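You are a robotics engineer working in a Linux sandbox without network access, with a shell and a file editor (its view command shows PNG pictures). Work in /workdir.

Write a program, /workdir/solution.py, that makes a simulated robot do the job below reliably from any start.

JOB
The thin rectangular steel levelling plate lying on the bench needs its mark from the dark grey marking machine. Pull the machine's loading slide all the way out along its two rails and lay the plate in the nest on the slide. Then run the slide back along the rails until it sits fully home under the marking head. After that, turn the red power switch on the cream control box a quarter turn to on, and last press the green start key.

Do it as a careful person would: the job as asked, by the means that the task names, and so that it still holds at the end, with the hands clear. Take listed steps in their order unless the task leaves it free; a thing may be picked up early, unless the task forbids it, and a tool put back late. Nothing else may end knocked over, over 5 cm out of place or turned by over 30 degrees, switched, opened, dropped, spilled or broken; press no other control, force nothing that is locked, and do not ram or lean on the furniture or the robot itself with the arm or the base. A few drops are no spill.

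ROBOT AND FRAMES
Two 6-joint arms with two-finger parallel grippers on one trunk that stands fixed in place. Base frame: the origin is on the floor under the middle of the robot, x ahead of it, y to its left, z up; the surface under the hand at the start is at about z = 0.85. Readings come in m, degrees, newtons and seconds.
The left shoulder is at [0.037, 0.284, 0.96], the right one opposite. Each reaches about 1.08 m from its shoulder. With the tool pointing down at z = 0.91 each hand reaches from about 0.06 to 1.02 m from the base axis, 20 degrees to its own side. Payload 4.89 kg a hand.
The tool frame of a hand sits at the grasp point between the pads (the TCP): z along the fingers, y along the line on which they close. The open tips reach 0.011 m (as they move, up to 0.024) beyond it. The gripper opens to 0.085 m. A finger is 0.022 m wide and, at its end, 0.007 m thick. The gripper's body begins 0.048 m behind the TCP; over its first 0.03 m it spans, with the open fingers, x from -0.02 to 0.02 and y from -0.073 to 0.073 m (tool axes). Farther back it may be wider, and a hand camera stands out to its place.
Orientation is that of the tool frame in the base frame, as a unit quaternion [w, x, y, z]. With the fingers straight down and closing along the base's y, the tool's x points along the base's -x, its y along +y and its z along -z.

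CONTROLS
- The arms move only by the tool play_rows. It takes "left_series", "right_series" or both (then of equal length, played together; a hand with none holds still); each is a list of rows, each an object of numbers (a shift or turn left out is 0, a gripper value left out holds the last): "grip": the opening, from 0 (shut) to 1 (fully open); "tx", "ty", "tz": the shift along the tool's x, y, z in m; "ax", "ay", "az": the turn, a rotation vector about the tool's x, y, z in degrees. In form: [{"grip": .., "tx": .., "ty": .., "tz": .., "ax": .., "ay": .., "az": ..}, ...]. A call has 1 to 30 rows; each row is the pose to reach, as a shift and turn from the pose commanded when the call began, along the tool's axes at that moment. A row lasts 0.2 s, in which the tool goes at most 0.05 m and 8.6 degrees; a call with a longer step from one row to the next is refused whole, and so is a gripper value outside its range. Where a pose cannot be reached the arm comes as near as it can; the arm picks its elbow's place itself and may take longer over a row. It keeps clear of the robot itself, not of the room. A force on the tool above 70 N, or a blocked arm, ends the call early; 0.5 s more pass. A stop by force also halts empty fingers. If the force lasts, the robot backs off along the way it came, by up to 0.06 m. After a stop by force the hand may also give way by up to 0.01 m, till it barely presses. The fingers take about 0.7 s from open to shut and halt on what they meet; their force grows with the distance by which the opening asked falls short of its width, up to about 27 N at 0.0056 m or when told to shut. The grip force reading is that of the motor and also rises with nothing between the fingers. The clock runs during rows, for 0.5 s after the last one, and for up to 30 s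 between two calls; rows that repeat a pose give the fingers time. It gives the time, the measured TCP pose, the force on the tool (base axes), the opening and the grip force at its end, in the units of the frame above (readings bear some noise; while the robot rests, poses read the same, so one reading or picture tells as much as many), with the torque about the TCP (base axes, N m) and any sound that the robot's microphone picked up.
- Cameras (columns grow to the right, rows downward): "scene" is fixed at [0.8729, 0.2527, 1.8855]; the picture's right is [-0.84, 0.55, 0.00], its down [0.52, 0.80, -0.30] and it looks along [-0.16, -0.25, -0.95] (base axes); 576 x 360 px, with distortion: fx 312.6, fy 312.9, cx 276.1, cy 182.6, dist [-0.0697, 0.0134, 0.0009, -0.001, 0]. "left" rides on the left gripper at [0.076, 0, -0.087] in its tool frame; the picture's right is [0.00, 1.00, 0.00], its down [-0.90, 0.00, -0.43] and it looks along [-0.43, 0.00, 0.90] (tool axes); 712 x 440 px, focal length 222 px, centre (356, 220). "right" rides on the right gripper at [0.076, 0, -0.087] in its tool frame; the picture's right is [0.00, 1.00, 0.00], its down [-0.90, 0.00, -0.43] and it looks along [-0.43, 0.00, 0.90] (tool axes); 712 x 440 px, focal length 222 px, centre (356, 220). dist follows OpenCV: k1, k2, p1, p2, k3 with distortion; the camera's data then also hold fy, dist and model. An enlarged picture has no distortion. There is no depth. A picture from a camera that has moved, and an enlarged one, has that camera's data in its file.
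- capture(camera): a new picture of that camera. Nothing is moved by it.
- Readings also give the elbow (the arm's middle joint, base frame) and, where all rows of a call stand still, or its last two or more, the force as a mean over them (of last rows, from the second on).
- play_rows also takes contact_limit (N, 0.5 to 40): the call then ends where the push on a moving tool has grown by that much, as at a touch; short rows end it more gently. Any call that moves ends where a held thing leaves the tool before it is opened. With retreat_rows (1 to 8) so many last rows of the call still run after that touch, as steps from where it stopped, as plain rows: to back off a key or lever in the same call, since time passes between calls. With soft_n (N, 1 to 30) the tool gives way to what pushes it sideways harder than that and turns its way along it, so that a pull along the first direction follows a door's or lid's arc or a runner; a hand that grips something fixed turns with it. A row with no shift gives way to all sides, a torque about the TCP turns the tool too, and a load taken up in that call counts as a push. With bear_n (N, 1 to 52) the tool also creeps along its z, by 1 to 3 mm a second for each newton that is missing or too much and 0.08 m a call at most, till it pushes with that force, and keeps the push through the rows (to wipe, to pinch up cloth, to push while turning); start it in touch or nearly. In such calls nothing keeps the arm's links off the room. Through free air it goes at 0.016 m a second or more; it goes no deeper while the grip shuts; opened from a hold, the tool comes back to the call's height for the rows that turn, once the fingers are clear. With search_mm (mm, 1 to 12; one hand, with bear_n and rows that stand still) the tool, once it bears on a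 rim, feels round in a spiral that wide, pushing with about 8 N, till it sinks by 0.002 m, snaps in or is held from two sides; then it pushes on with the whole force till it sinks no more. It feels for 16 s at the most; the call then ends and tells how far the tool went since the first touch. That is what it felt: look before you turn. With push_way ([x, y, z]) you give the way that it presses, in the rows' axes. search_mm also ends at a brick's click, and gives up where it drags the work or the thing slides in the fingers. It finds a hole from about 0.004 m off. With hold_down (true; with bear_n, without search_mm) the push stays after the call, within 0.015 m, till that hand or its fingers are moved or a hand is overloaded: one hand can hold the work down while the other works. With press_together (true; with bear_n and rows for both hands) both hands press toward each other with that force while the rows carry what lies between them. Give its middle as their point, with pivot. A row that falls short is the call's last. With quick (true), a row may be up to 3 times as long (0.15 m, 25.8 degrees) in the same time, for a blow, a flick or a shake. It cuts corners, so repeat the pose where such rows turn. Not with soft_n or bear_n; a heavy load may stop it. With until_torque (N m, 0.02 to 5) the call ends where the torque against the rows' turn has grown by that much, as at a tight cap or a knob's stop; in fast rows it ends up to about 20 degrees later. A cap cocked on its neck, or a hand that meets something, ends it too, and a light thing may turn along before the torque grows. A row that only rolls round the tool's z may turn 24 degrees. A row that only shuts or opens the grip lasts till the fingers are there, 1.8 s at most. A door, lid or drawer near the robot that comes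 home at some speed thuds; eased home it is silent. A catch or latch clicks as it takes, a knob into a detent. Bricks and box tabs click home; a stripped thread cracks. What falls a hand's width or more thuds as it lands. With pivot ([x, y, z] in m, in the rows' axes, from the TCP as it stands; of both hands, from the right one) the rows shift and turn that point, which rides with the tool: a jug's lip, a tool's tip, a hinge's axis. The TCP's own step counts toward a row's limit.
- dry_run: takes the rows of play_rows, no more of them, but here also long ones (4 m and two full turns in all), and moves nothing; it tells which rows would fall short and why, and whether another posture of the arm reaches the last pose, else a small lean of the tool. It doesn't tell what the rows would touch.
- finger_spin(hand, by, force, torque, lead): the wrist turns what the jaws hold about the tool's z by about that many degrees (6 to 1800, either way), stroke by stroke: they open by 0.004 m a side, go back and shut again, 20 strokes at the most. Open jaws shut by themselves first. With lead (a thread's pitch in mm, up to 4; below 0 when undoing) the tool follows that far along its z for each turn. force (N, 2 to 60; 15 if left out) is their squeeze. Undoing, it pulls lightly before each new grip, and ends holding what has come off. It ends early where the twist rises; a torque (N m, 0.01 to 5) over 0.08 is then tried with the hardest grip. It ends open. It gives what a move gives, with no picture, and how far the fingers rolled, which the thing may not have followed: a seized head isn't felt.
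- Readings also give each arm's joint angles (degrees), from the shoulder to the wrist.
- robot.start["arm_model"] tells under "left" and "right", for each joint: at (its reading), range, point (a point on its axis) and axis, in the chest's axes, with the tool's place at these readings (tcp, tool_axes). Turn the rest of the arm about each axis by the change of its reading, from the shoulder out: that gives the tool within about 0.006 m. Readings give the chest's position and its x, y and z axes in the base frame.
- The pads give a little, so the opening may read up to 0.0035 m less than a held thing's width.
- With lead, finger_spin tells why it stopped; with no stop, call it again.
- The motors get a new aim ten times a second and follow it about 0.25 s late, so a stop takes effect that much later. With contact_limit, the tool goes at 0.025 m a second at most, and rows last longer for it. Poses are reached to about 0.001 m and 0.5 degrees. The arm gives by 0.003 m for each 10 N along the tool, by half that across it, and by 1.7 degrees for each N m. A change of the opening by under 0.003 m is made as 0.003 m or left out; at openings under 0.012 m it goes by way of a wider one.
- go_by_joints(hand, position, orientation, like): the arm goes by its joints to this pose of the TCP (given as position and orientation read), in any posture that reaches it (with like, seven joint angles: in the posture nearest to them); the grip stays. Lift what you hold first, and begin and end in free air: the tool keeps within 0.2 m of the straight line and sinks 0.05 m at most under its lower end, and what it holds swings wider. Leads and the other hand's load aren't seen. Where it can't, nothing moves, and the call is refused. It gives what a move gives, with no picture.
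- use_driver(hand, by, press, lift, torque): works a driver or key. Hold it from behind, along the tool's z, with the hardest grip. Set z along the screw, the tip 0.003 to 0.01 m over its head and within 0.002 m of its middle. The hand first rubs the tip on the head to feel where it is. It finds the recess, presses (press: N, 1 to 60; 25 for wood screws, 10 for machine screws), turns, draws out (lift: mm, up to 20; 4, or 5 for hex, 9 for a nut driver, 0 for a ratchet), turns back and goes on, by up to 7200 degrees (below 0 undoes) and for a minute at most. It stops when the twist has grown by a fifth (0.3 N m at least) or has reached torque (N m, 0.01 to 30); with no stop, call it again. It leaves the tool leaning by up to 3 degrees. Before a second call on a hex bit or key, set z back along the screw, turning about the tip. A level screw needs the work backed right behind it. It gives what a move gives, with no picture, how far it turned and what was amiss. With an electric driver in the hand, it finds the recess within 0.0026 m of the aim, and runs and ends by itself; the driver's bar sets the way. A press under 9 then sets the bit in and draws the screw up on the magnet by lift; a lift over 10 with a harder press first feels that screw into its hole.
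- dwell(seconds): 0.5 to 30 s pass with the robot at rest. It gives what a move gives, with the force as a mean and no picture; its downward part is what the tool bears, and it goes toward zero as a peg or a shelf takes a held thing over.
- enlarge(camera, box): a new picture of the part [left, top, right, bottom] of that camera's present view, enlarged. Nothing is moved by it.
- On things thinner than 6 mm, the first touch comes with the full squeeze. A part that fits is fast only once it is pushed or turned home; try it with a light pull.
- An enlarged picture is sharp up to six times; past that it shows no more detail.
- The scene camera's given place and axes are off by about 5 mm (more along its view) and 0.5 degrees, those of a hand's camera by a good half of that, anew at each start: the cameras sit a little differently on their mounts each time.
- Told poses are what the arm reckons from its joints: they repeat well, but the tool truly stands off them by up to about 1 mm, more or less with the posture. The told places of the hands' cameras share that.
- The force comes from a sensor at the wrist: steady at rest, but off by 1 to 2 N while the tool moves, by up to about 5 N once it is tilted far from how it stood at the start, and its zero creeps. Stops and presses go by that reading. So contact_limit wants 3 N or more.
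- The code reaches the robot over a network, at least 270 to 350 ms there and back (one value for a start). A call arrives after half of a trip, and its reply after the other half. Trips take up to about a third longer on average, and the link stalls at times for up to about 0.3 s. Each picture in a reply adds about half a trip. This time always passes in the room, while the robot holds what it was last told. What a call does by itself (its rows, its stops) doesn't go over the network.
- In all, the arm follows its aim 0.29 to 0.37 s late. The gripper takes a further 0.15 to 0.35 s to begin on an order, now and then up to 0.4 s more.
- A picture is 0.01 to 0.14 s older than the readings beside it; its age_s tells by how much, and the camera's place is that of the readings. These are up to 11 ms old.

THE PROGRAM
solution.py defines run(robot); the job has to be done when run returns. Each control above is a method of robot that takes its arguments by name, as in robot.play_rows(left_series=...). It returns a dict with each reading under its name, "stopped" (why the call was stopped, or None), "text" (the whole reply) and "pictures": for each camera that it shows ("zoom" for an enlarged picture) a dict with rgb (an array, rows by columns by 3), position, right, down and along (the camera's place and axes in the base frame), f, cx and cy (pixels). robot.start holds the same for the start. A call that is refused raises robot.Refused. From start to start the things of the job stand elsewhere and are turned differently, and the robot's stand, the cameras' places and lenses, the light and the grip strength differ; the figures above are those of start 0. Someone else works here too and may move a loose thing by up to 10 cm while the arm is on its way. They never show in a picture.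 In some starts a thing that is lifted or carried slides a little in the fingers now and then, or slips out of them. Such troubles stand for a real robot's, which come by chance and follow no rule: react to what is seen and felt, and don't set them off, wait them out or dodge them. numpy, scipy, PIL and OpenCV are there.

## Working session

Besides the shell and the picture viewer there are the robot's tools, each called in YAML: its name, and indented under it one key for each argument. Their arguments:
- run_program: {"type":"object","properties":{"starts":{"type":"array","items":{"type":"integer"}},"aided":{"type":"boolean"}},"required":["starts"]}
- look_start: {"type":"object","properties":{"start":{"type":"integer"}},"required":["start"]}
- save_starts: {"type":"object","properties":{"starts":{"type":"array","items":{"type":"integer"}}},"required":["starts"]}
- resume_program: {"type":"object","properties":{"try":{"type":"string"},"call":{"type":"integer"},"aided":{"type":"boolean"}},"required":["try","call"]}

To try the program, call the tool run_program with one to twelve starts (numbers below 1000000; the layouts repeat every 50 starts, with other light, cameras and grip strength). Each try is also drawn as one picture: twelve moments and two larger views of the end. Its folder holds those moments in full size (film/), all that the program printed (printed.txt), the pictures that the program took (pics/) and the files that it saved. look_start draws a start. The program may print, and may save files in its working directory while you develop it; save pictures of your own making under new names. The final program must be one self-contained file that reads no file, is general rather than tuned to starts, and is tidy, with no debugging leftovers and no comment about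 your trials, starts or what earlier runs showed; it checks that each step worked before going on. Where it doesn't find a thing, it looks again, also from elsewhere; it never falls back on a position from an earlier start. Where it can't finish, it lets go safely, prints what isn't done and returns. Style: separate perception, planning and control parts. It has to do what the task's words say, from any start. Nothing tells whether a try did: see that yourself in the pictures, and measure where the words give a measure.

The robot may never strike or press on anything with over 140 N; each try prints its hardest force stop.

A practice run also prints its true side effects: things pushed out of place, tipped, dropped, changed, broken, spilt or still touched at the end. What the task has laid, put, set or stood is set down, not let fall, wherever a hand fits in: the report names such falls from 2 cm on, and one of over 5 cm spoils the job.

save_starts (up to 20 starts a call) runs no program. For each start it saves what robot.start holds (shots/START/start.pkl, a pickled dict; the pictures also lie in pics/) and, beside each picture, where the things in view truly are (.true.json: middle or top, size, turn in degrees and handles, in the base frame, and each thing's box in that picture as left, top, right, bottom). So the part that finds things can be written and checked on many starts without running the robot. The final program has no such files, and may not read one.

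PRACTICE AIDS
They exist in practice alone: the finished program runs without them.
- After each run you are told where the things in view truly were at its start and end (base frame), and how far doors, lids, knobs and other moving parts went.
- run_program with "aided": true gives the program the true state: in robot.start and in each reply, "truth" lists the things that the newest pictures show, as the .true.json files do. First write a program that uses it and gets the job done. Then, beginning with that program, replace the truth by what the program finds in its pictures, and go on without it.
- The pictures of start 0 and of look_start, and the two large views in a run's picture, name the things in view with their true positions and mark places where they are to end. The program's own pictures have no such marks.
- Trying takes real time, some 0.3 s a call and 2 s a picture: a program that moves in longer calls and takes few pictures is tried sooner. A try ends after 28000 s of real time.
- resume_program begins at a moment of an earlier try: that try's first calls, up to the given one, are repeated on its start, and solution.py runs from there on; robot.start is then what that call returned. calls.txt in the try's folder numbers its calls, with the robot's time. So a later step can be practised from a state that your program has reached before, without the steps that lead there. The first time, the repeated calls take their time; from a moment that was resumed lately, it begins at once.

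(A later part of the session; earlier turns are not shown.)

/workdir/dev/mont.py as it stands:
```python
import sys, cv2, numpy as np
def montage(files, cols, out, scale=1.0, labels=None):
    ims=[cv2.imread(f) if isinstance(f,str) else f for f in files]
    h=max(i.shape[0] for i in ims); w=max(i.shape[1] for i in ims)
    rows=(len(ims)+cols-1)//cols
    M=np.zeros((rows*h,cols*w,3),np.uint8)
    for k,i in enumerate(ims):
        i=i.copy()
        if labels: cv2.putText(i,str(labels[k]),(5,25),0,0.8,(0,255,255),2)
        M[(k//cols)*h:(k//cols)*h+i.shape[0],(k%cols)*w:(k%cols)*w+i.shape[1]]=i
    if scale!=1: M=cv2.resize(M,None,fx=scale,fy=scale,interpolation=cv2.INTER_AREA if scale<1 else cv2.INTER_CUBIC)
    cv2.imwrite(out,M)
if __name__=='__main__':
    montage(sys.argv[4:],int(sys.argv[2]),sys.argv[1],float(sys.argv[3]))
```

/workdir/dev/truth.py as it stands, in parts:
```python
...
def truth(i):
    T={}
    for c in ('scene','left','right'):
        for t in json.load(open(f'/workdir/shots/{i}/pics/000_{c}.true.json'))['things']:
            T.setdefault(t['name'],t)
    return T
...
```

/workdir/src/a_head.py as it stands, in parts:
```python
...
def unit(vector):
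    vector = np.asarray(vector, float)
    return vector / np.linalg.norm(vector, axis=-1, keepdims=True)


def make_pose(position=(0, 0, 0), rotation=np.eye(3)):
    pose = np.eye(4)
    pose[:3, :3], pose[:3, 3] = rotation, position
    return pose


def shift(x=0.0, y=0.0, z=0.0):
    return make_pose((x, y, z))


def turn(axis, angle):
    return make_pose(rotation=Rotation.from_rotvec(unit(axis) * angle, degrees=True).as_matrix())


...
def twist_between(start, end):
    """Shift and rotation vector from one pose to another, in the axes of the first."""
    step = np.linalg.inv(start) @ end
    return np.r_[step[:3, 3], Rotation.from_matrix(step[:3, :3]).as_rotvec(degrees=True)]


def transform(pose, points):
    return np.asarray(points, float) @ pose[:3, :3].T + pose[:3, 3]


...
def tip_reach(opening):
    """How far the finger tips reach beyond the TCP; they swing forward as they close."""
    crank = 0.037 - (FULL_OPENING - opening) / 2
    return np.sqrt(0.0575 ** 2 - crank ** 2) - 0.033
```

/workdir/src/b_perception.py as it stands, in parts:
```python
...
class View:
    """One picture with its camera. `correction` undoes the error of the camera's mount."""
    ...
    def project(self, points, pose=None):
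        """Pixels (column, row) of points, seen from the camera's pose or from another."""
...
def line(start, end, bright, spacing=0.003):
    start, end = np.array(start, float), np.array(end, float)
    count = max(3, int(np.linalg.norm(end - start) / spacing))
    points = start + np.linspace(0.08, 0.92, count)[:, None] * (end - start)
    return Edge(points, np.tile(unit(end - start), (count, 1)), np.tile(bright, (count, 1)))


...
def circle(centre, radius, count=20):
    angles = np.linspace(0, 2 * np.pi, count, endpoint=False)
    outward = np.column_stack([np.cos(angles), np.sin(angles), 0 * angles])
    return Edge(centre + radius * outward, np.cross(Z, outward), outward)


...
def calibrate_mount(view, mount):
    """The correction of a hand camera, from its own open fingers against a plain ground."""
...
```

View /workdir/dev/m1.png

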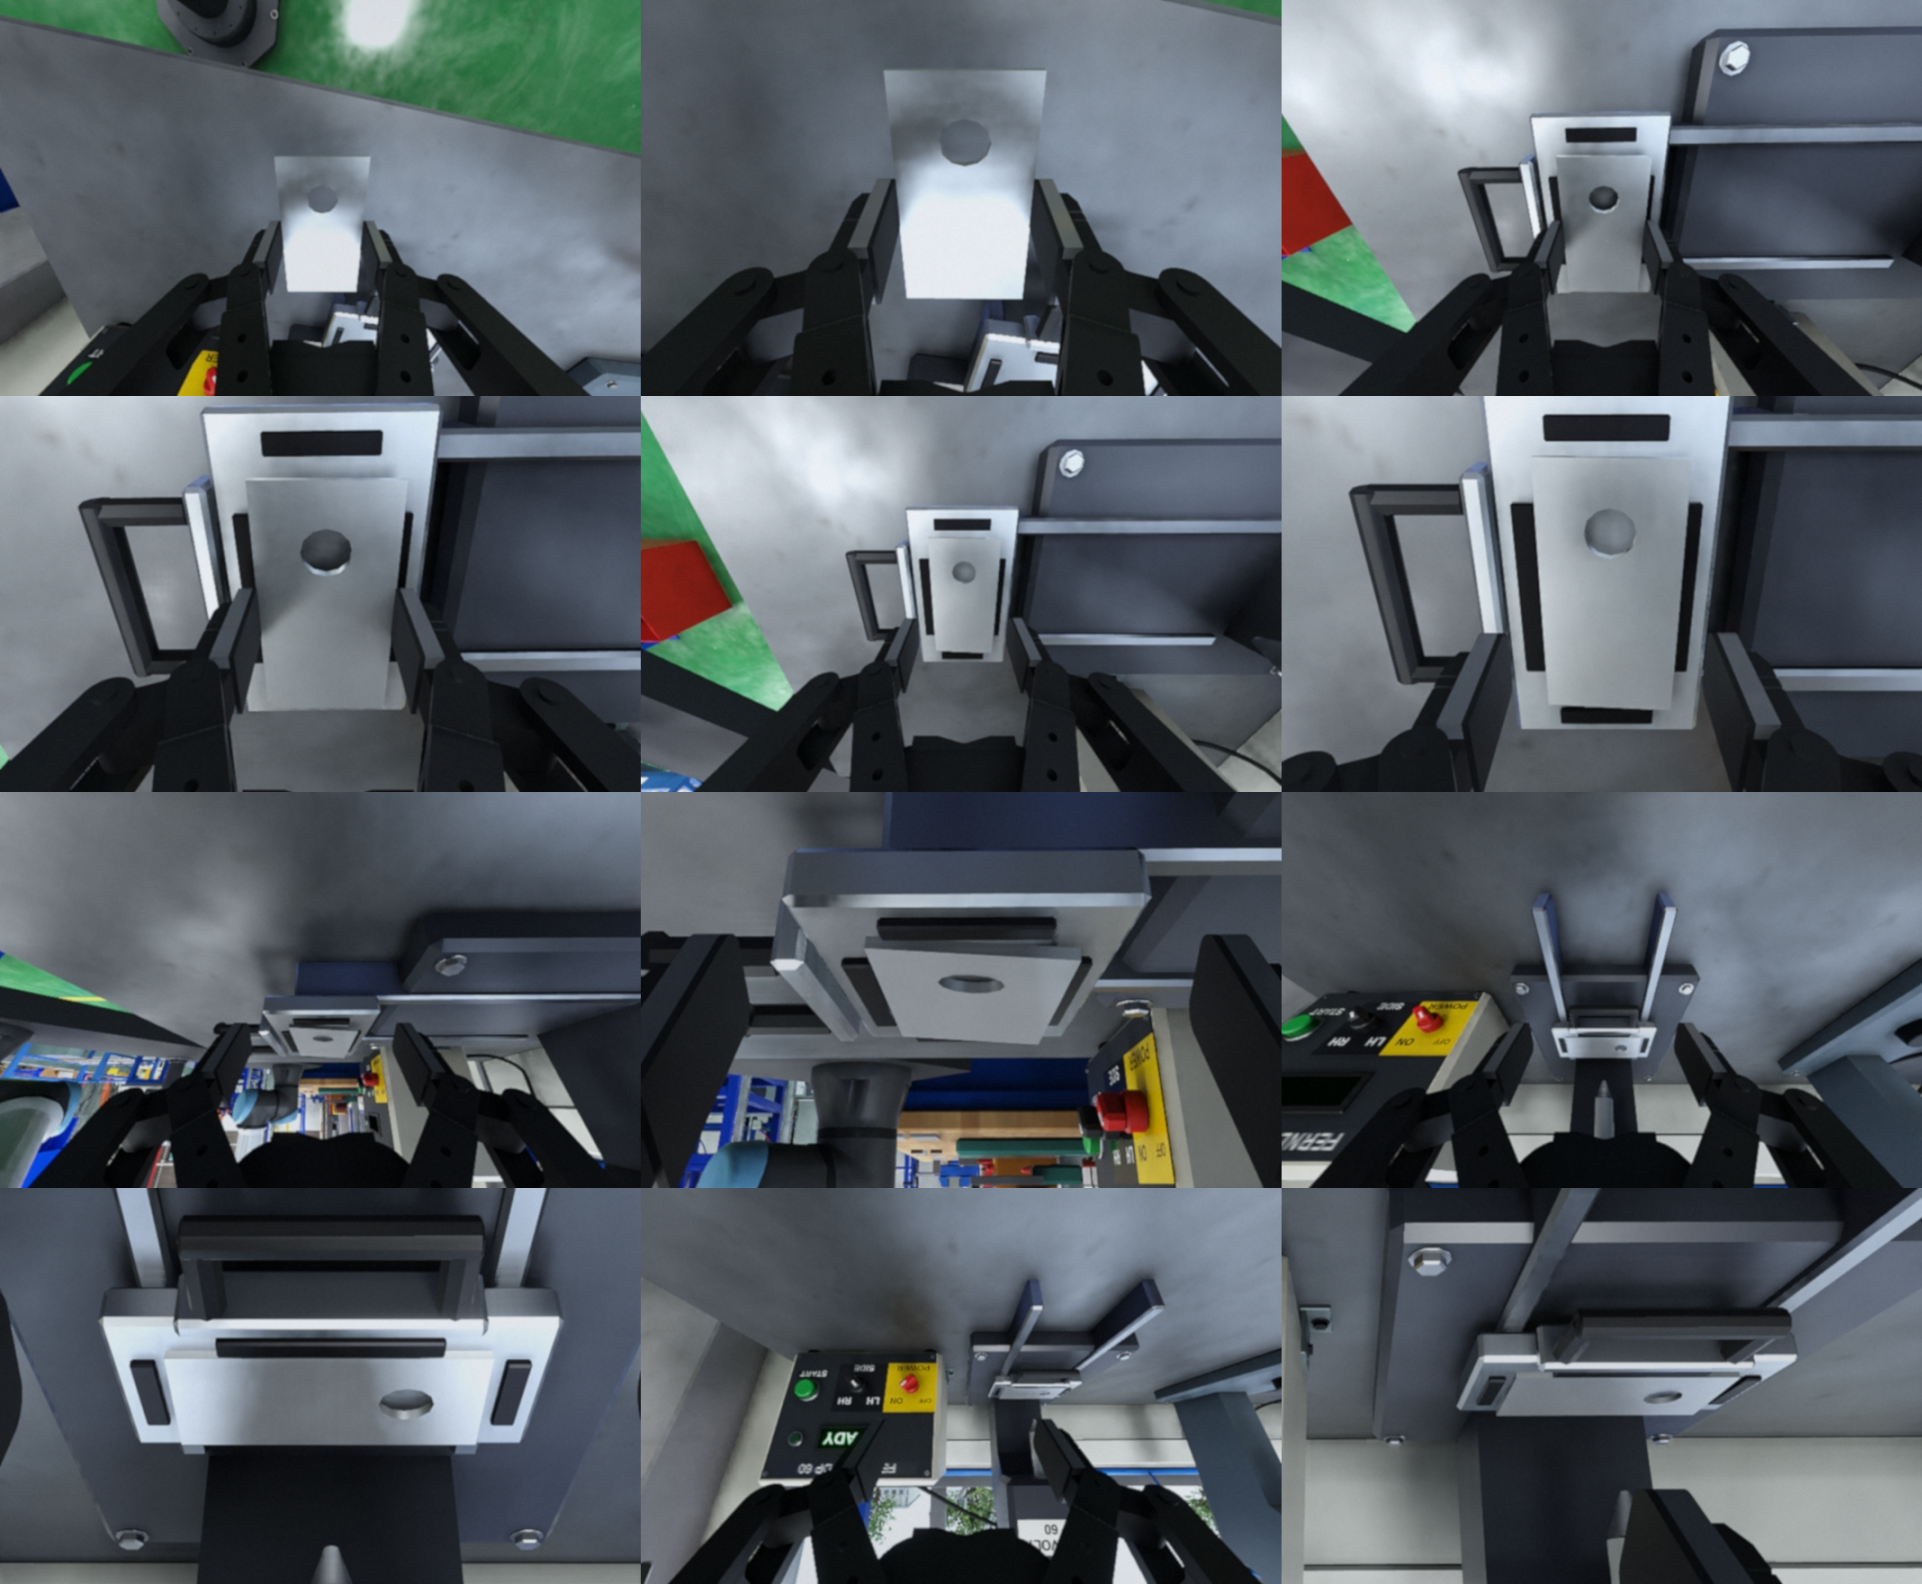

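View /workdir/dev/m2.png

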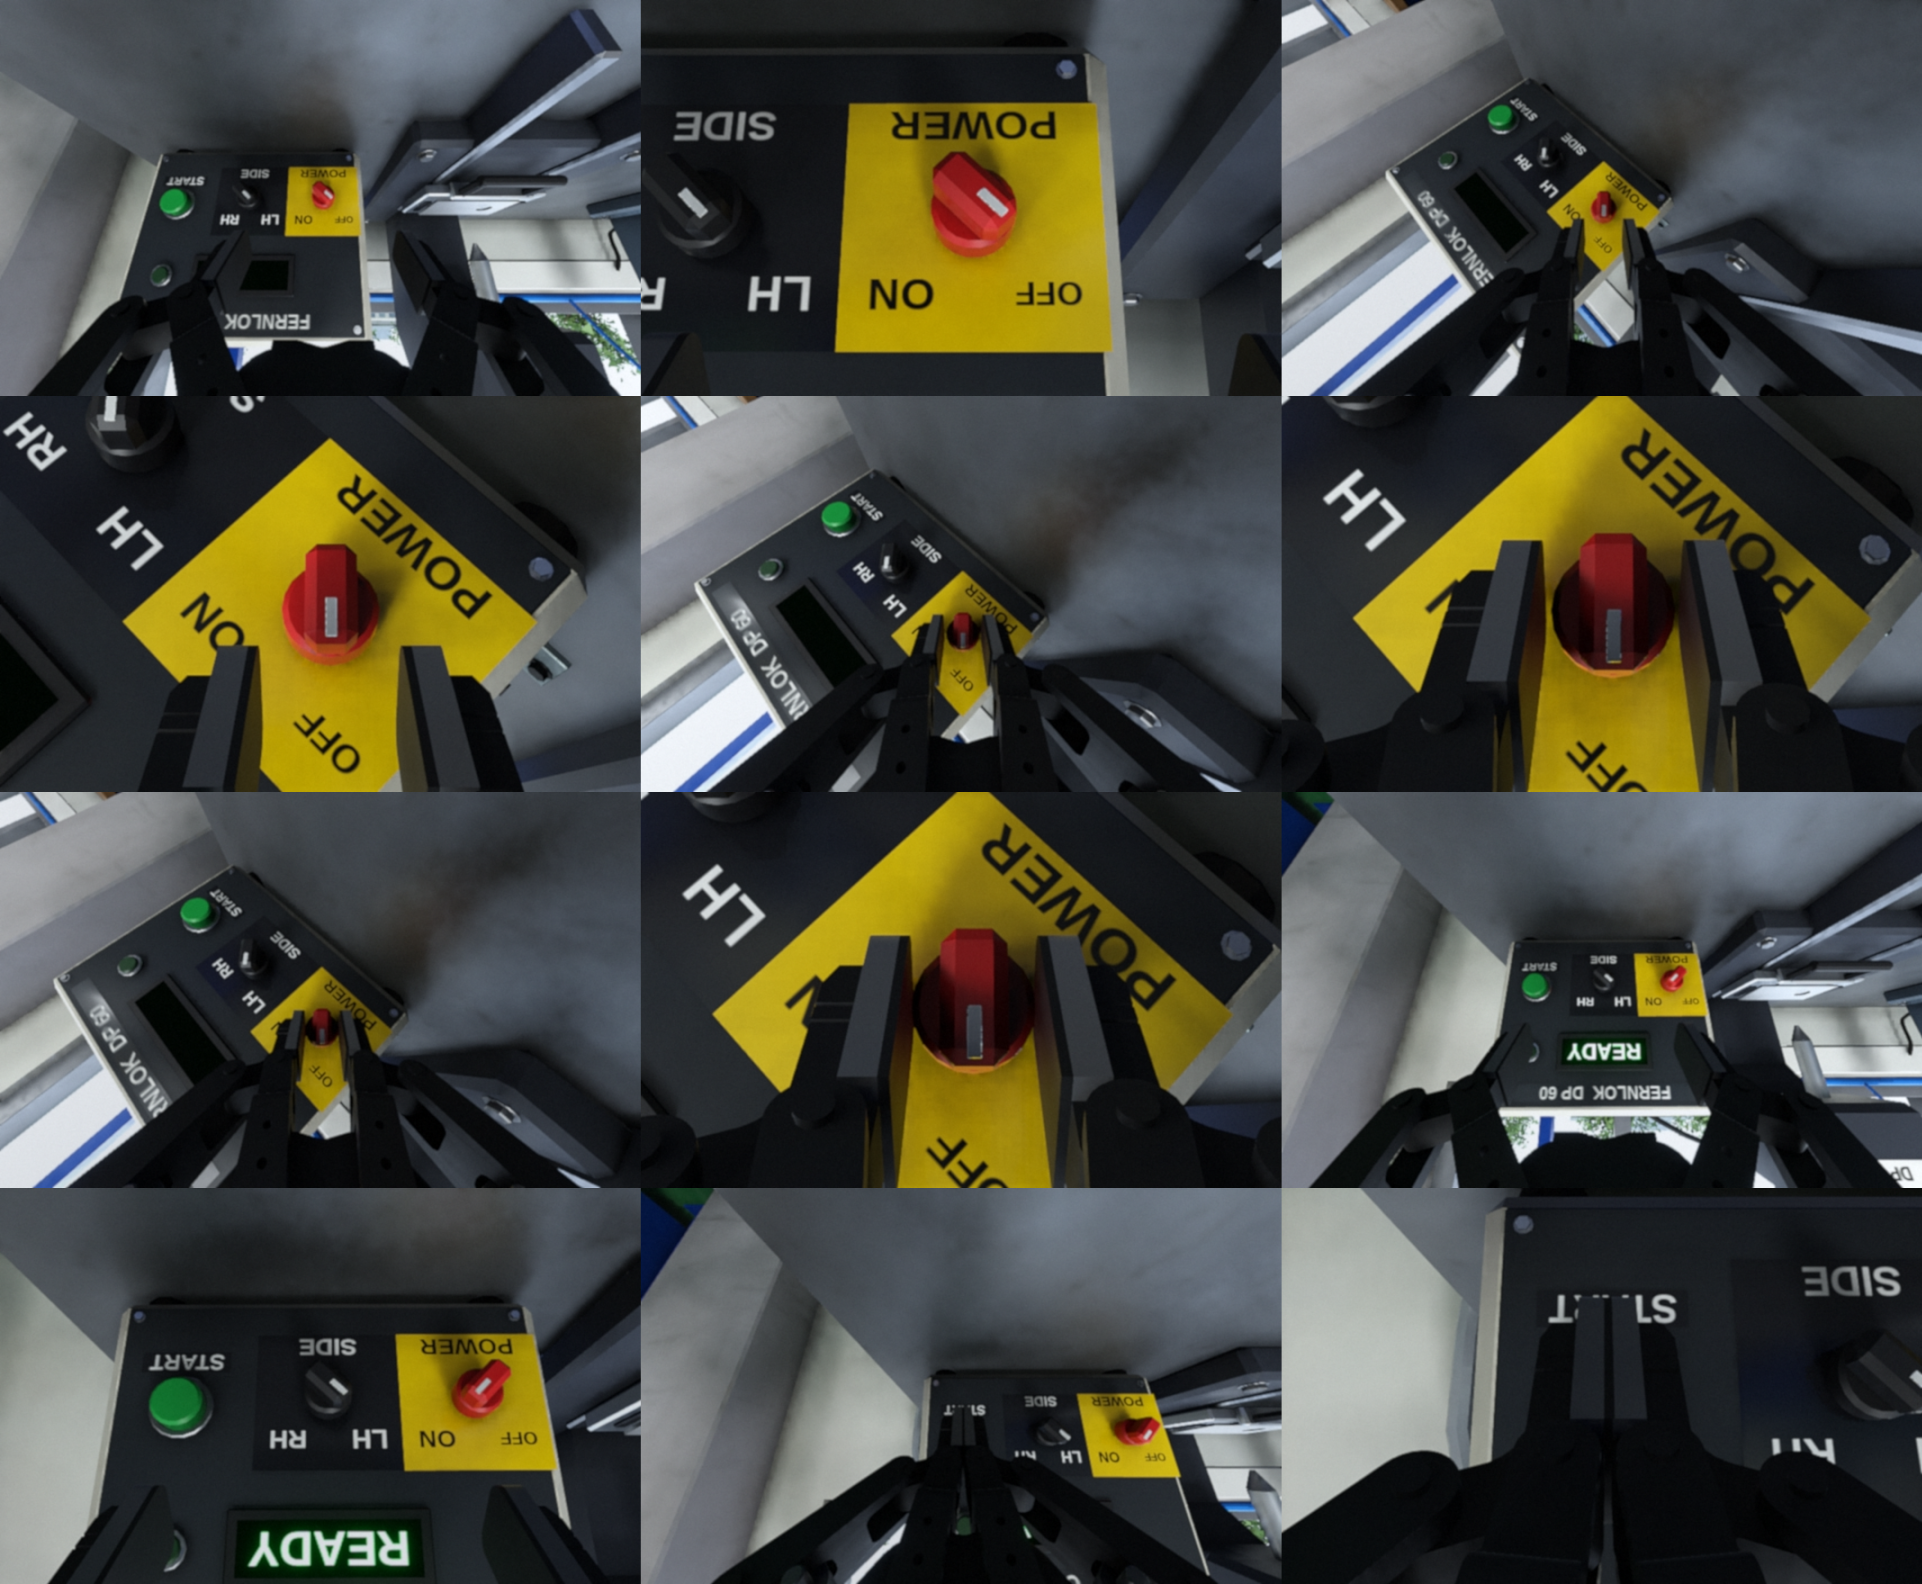

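```bash
cd /workdir && cat > dev/base.py <<'E'
import sys,time,pickle,json,glob,os; sys.path.insert(0,'/workdir/dev')
from truth import *
from mont import montage
exec(''.join(open(f).read() for f in sorted(glob.glob('/workdir/src/[a-d]_*.py'))))
def tframe(i):
    s=truth(i%50)['dot-peen marker loading slide']; a=unit(s['axis']); c=np.array(s['centre'])-a*0.0085; c[2]=0.85
    return shift(*c)@turn(Z,np.degrees(np.arctan2(a[1],a[0])))
def tplate(i):
    p=truth(i%50)['one hundred by fifty millimetre levelling plate']; return shift(*p['centre'][:2],0.853)@turn(Z,p['yaw'])
np.set_printoptions(precision=2,suppress=True,linewidth=200)
def draw(view,edges,pose,im=None,col=(0,0,255),s=2):
    if im is None: im=cv2.resize(np.ascontiguousarray(view.rgb[...,::-1]).astype(np.uint8),None,fx=s,fy=s,interpolation=cv2.INTER_CUBIC)
    for e in edges:
        for p in view.project(transform(pose,e.points)):
            q=(p+0.5)*s-0.5
            if np.all(np.abs(q)<1e4): cv2.circle(im,tuple(int(v) for v in np.rint(q*16)),14,col,-1,cv2.LINE_AA,4)
    return im
def saved(r): return pickle.load(open(f'/workdir/runs/{r}/saved.pkl','rb'))
def mm(t): return np.r_[t[:3]*1000,t[3:]]
E
cat > dev/p2.py <<'E'
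from base import *
def fedges():
    half, tip = FULL_OPENING / 2, tip_reach(FULL_OPENING); far=-0.011; edges=[]
    for side in (1, -1):
        edges += [line((far, side * half, tip - 0.032), (far, side * half, tip - 0.004), -X, 0.001),
                  line((-0.007, side * half, tip), (0.007, side * half, tip), Z, 0.0007)]
    return edges
ims=[]
for r in ['004_start17','005_start17','006_start17','007_start9']:
    S=saved(r)
    for k,p in S.items():
        if p.get('w',0)<0.084: continue
        v=View(p); T=make_pose(p['tcp'],p['R']); mount=np.linalg.inv(T)@v.told
        c=calibrate_mount(v,mount)
        print(r,k,None if c is None else mm(twist_between(np.eye(4),c)), p['f'])
        if k in('f85z','v1z','g3z','f85'): 
            im=draw(v,fedges(),T,col=(0,255,255))
            if c is not None: im=draw(View(p,c),fedges(),T,im)
            ims.append(im)
print('ref', -0.7,-1.23,4.32, np.degrees([-5.3e-3,-2.48e-3,1.06e-3]))
montage(ims,2,'dev/m1.png',0.7)
E
PYTHONPATH=dev python3 dev/p2.py
```

```text
Traceback (most recent call last):
  File "/workdir/dev/p2.py", line 1, in <module>
    from base import *
  File "/workdir/dev/base.py", line 3, in <module>
    from mont import montage
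  File "/workdir/dev/mont.py", line 1, in <module>
    import sys, cv2, numpy as np
ModuleNotFoundError: No module named 'cv2'
```

View /workdir/dev/m1.png

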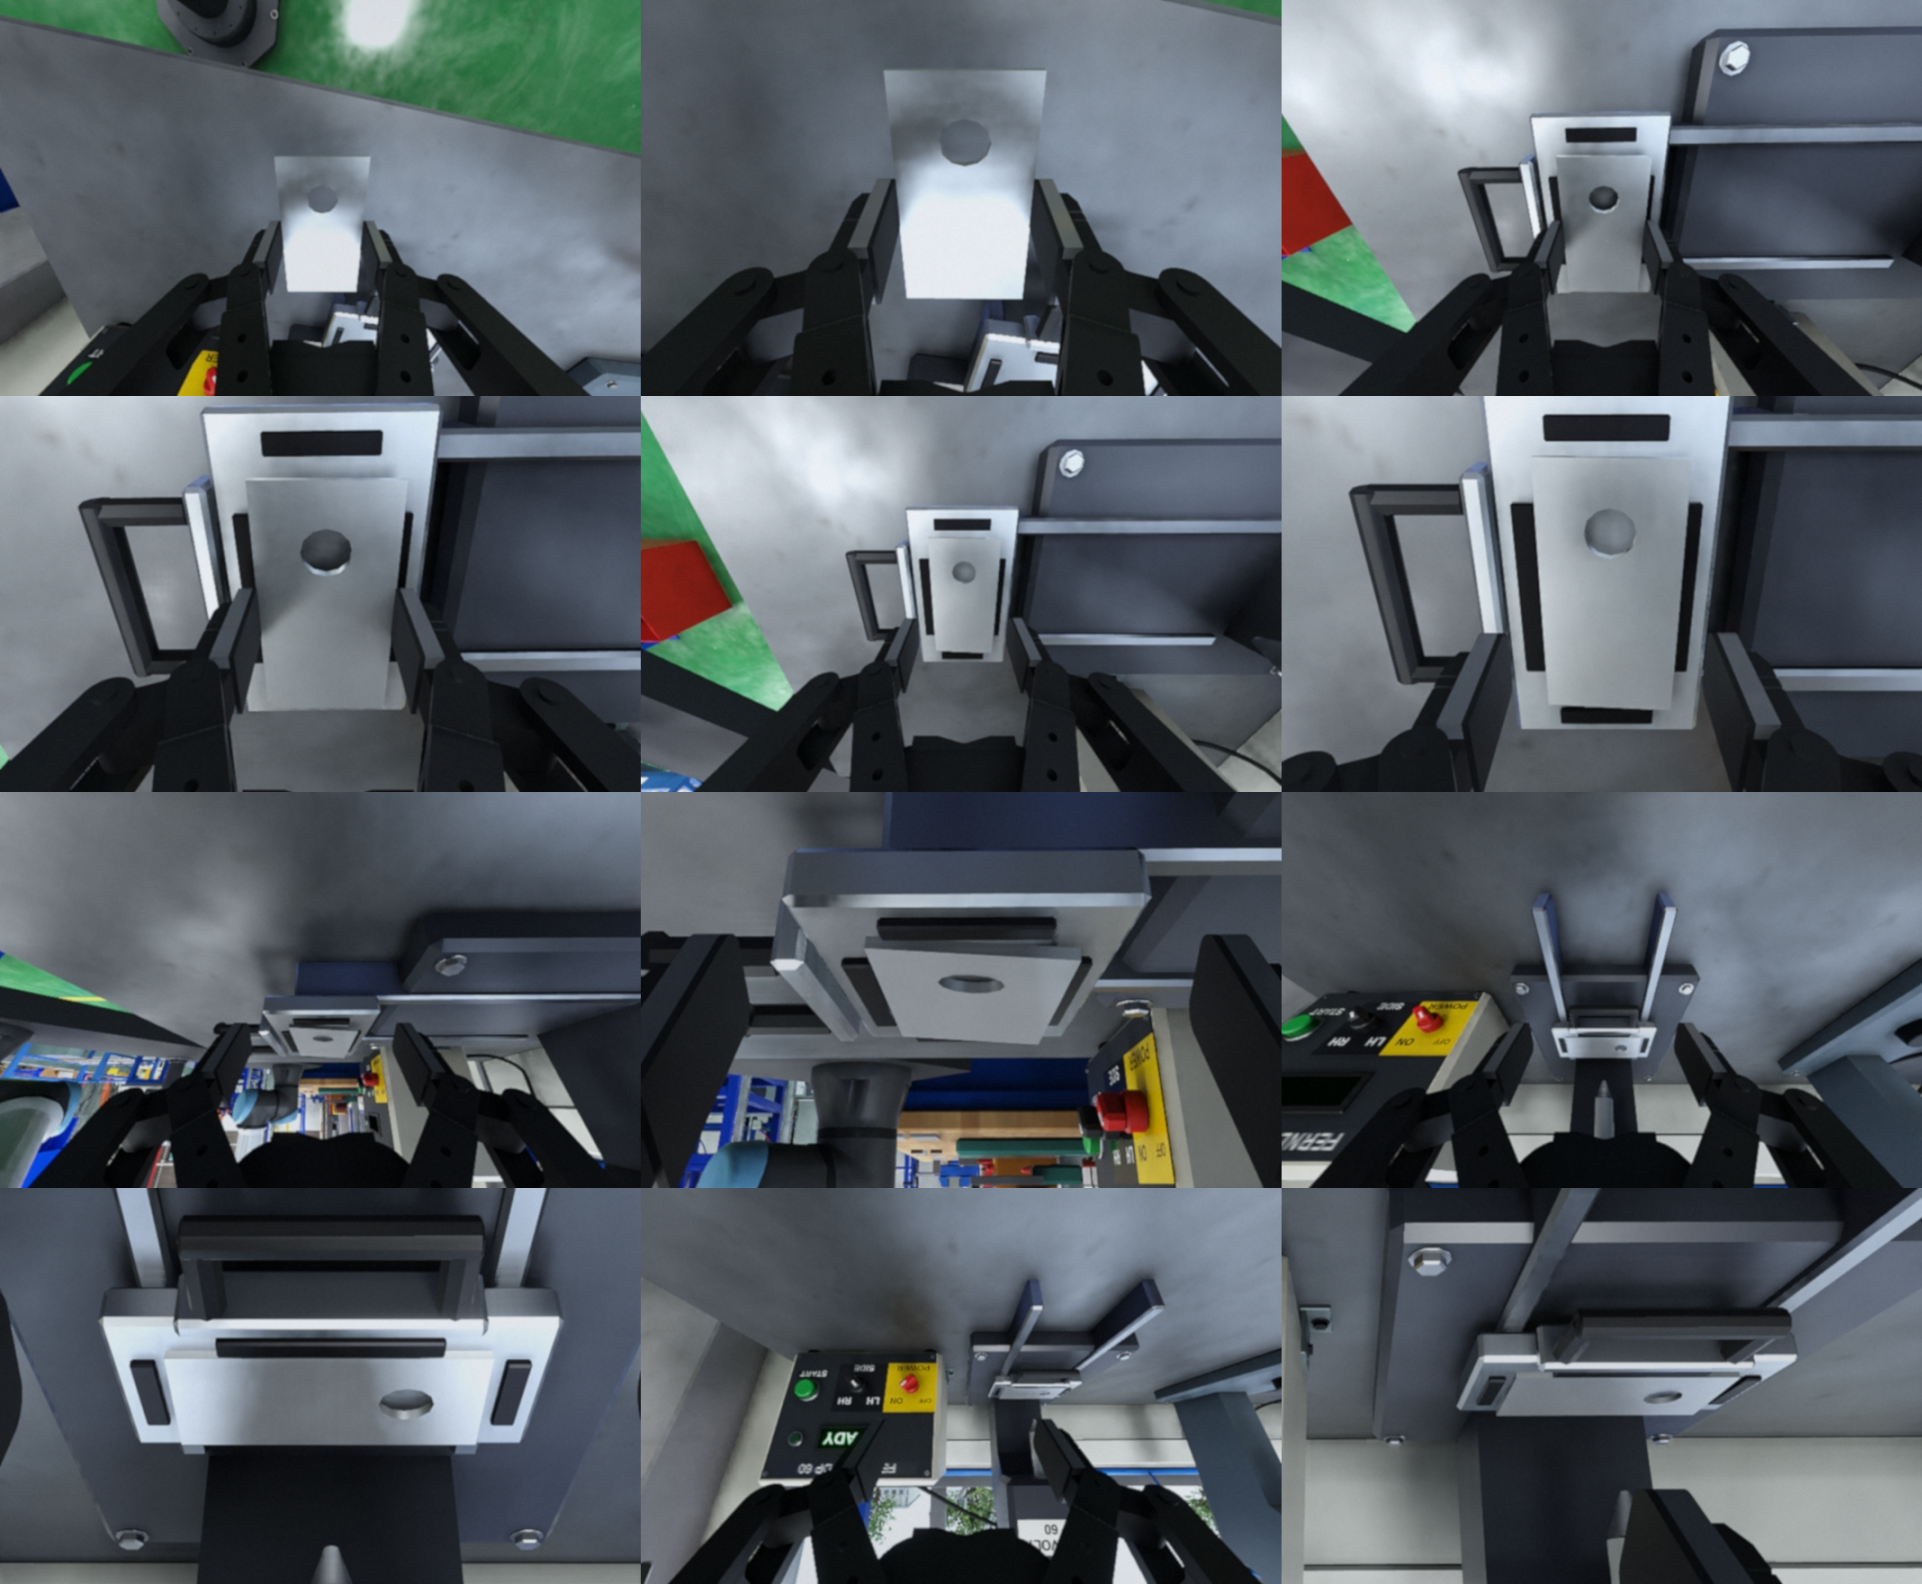

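```bash
cd /workdir && python3 dev/p2.py
```

```text
004_start17 v1 [-1.74 -0.22  3.08  0.01 -0.03  0.01] 222.4
004_start17 v1z [-1.77 -0.21  2.58  0.01 -0.04  0.07] 812.0
004_start17 v2 [-1.58  0.46  2.18 -0.   -0.03 -0.  ] 222.4
004_start17 v2z [-1.57  0.21  1.78 -0.01 -0.04 -0.02] 611.4
004_start17 v3 None 222.4
004_start17 v3z None 611.4
004_start17 v4 None 222.4
004_start17 v4z None 977.4
004_start17 v5 None 222.4
004_start17 v5z None 977.4
005_start17 head [-1.9   0.5   2.24 -0.   -0.02  0.05] 222.4
005_start17 headz [-1.68  0.38  1.85 -0.01 -0.02  0.07] 444.8
005_start17 n0 None 222.4
005_start17 n0z None 488.7
005_start17 n1 [-1.66  0.86  3.22 -0.   -0.04 -0.02] 222.4
005_start17 n1z None 489.3
005_start17 n2 [-1.4  -0.1   2.97  0.   -0.05 -0.06] 222.4
005_start17 n2z [-1.29 -0.25  2.34 -0.01 -0.08 -0.12] 488.7
005_start17 n3 None 222.4
005_start17 n3z None 488.7
005_start17 n4 [-0.31  0.18  2.49  0.   -0.    0.03] 222.4
005_start17 n4z [-0.3   0.02  2.06 -0.   -0.02  0.02] 489.3
005_start17 n5 [-1.97  0.26  2.62 -0.   -0.01  0.07] 222.4
005_start17 n5z [-1.93  0.24  1.74 -0.03 -0.01  0.08] 815.4
005_start17 p0 [-1.59 -0.79  2.26  0.01 -0.02  0.02] 222.4
005_start17 p0z None 488.7
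005_start17 p1 [-1.24 -0.04  2.7  -0.   -0.04 -0.04] 222.4
005_start17 p1z None 376.3
006_start17 g4 [-1.43  1.29  3.84 -0.01 -0.02  0.01] 222.4
006_start17 g4z [-1.41  1.2   3.63 -0.02 -0.04 -0.  ] 698.9
006_start17 g5 [-1.07 -0.29  3.03  0.01 -0.03 -0.02] 222.4
006_start17 g5z None 978.5
006_start17 k0 None 222.4
006_start17 k0z None 812.0
006_start17 k4 None 222.4
006_start17 k4z None 488.7
006_start17 e0 None 222.4
006_start17 e1 None 222.4
006_start17 e2 None 222.4
006_start17 e3 None 222.4
006_start17 e3z None 812.0
007_start9 d0 None 222.4
007_start9 d0z None 698.9
007_start9 f85 None 222.4
007_start9 f85z None 527.8
ref -0.7 -1.23 4.32 [-0.3  -0.14  0.06]
```

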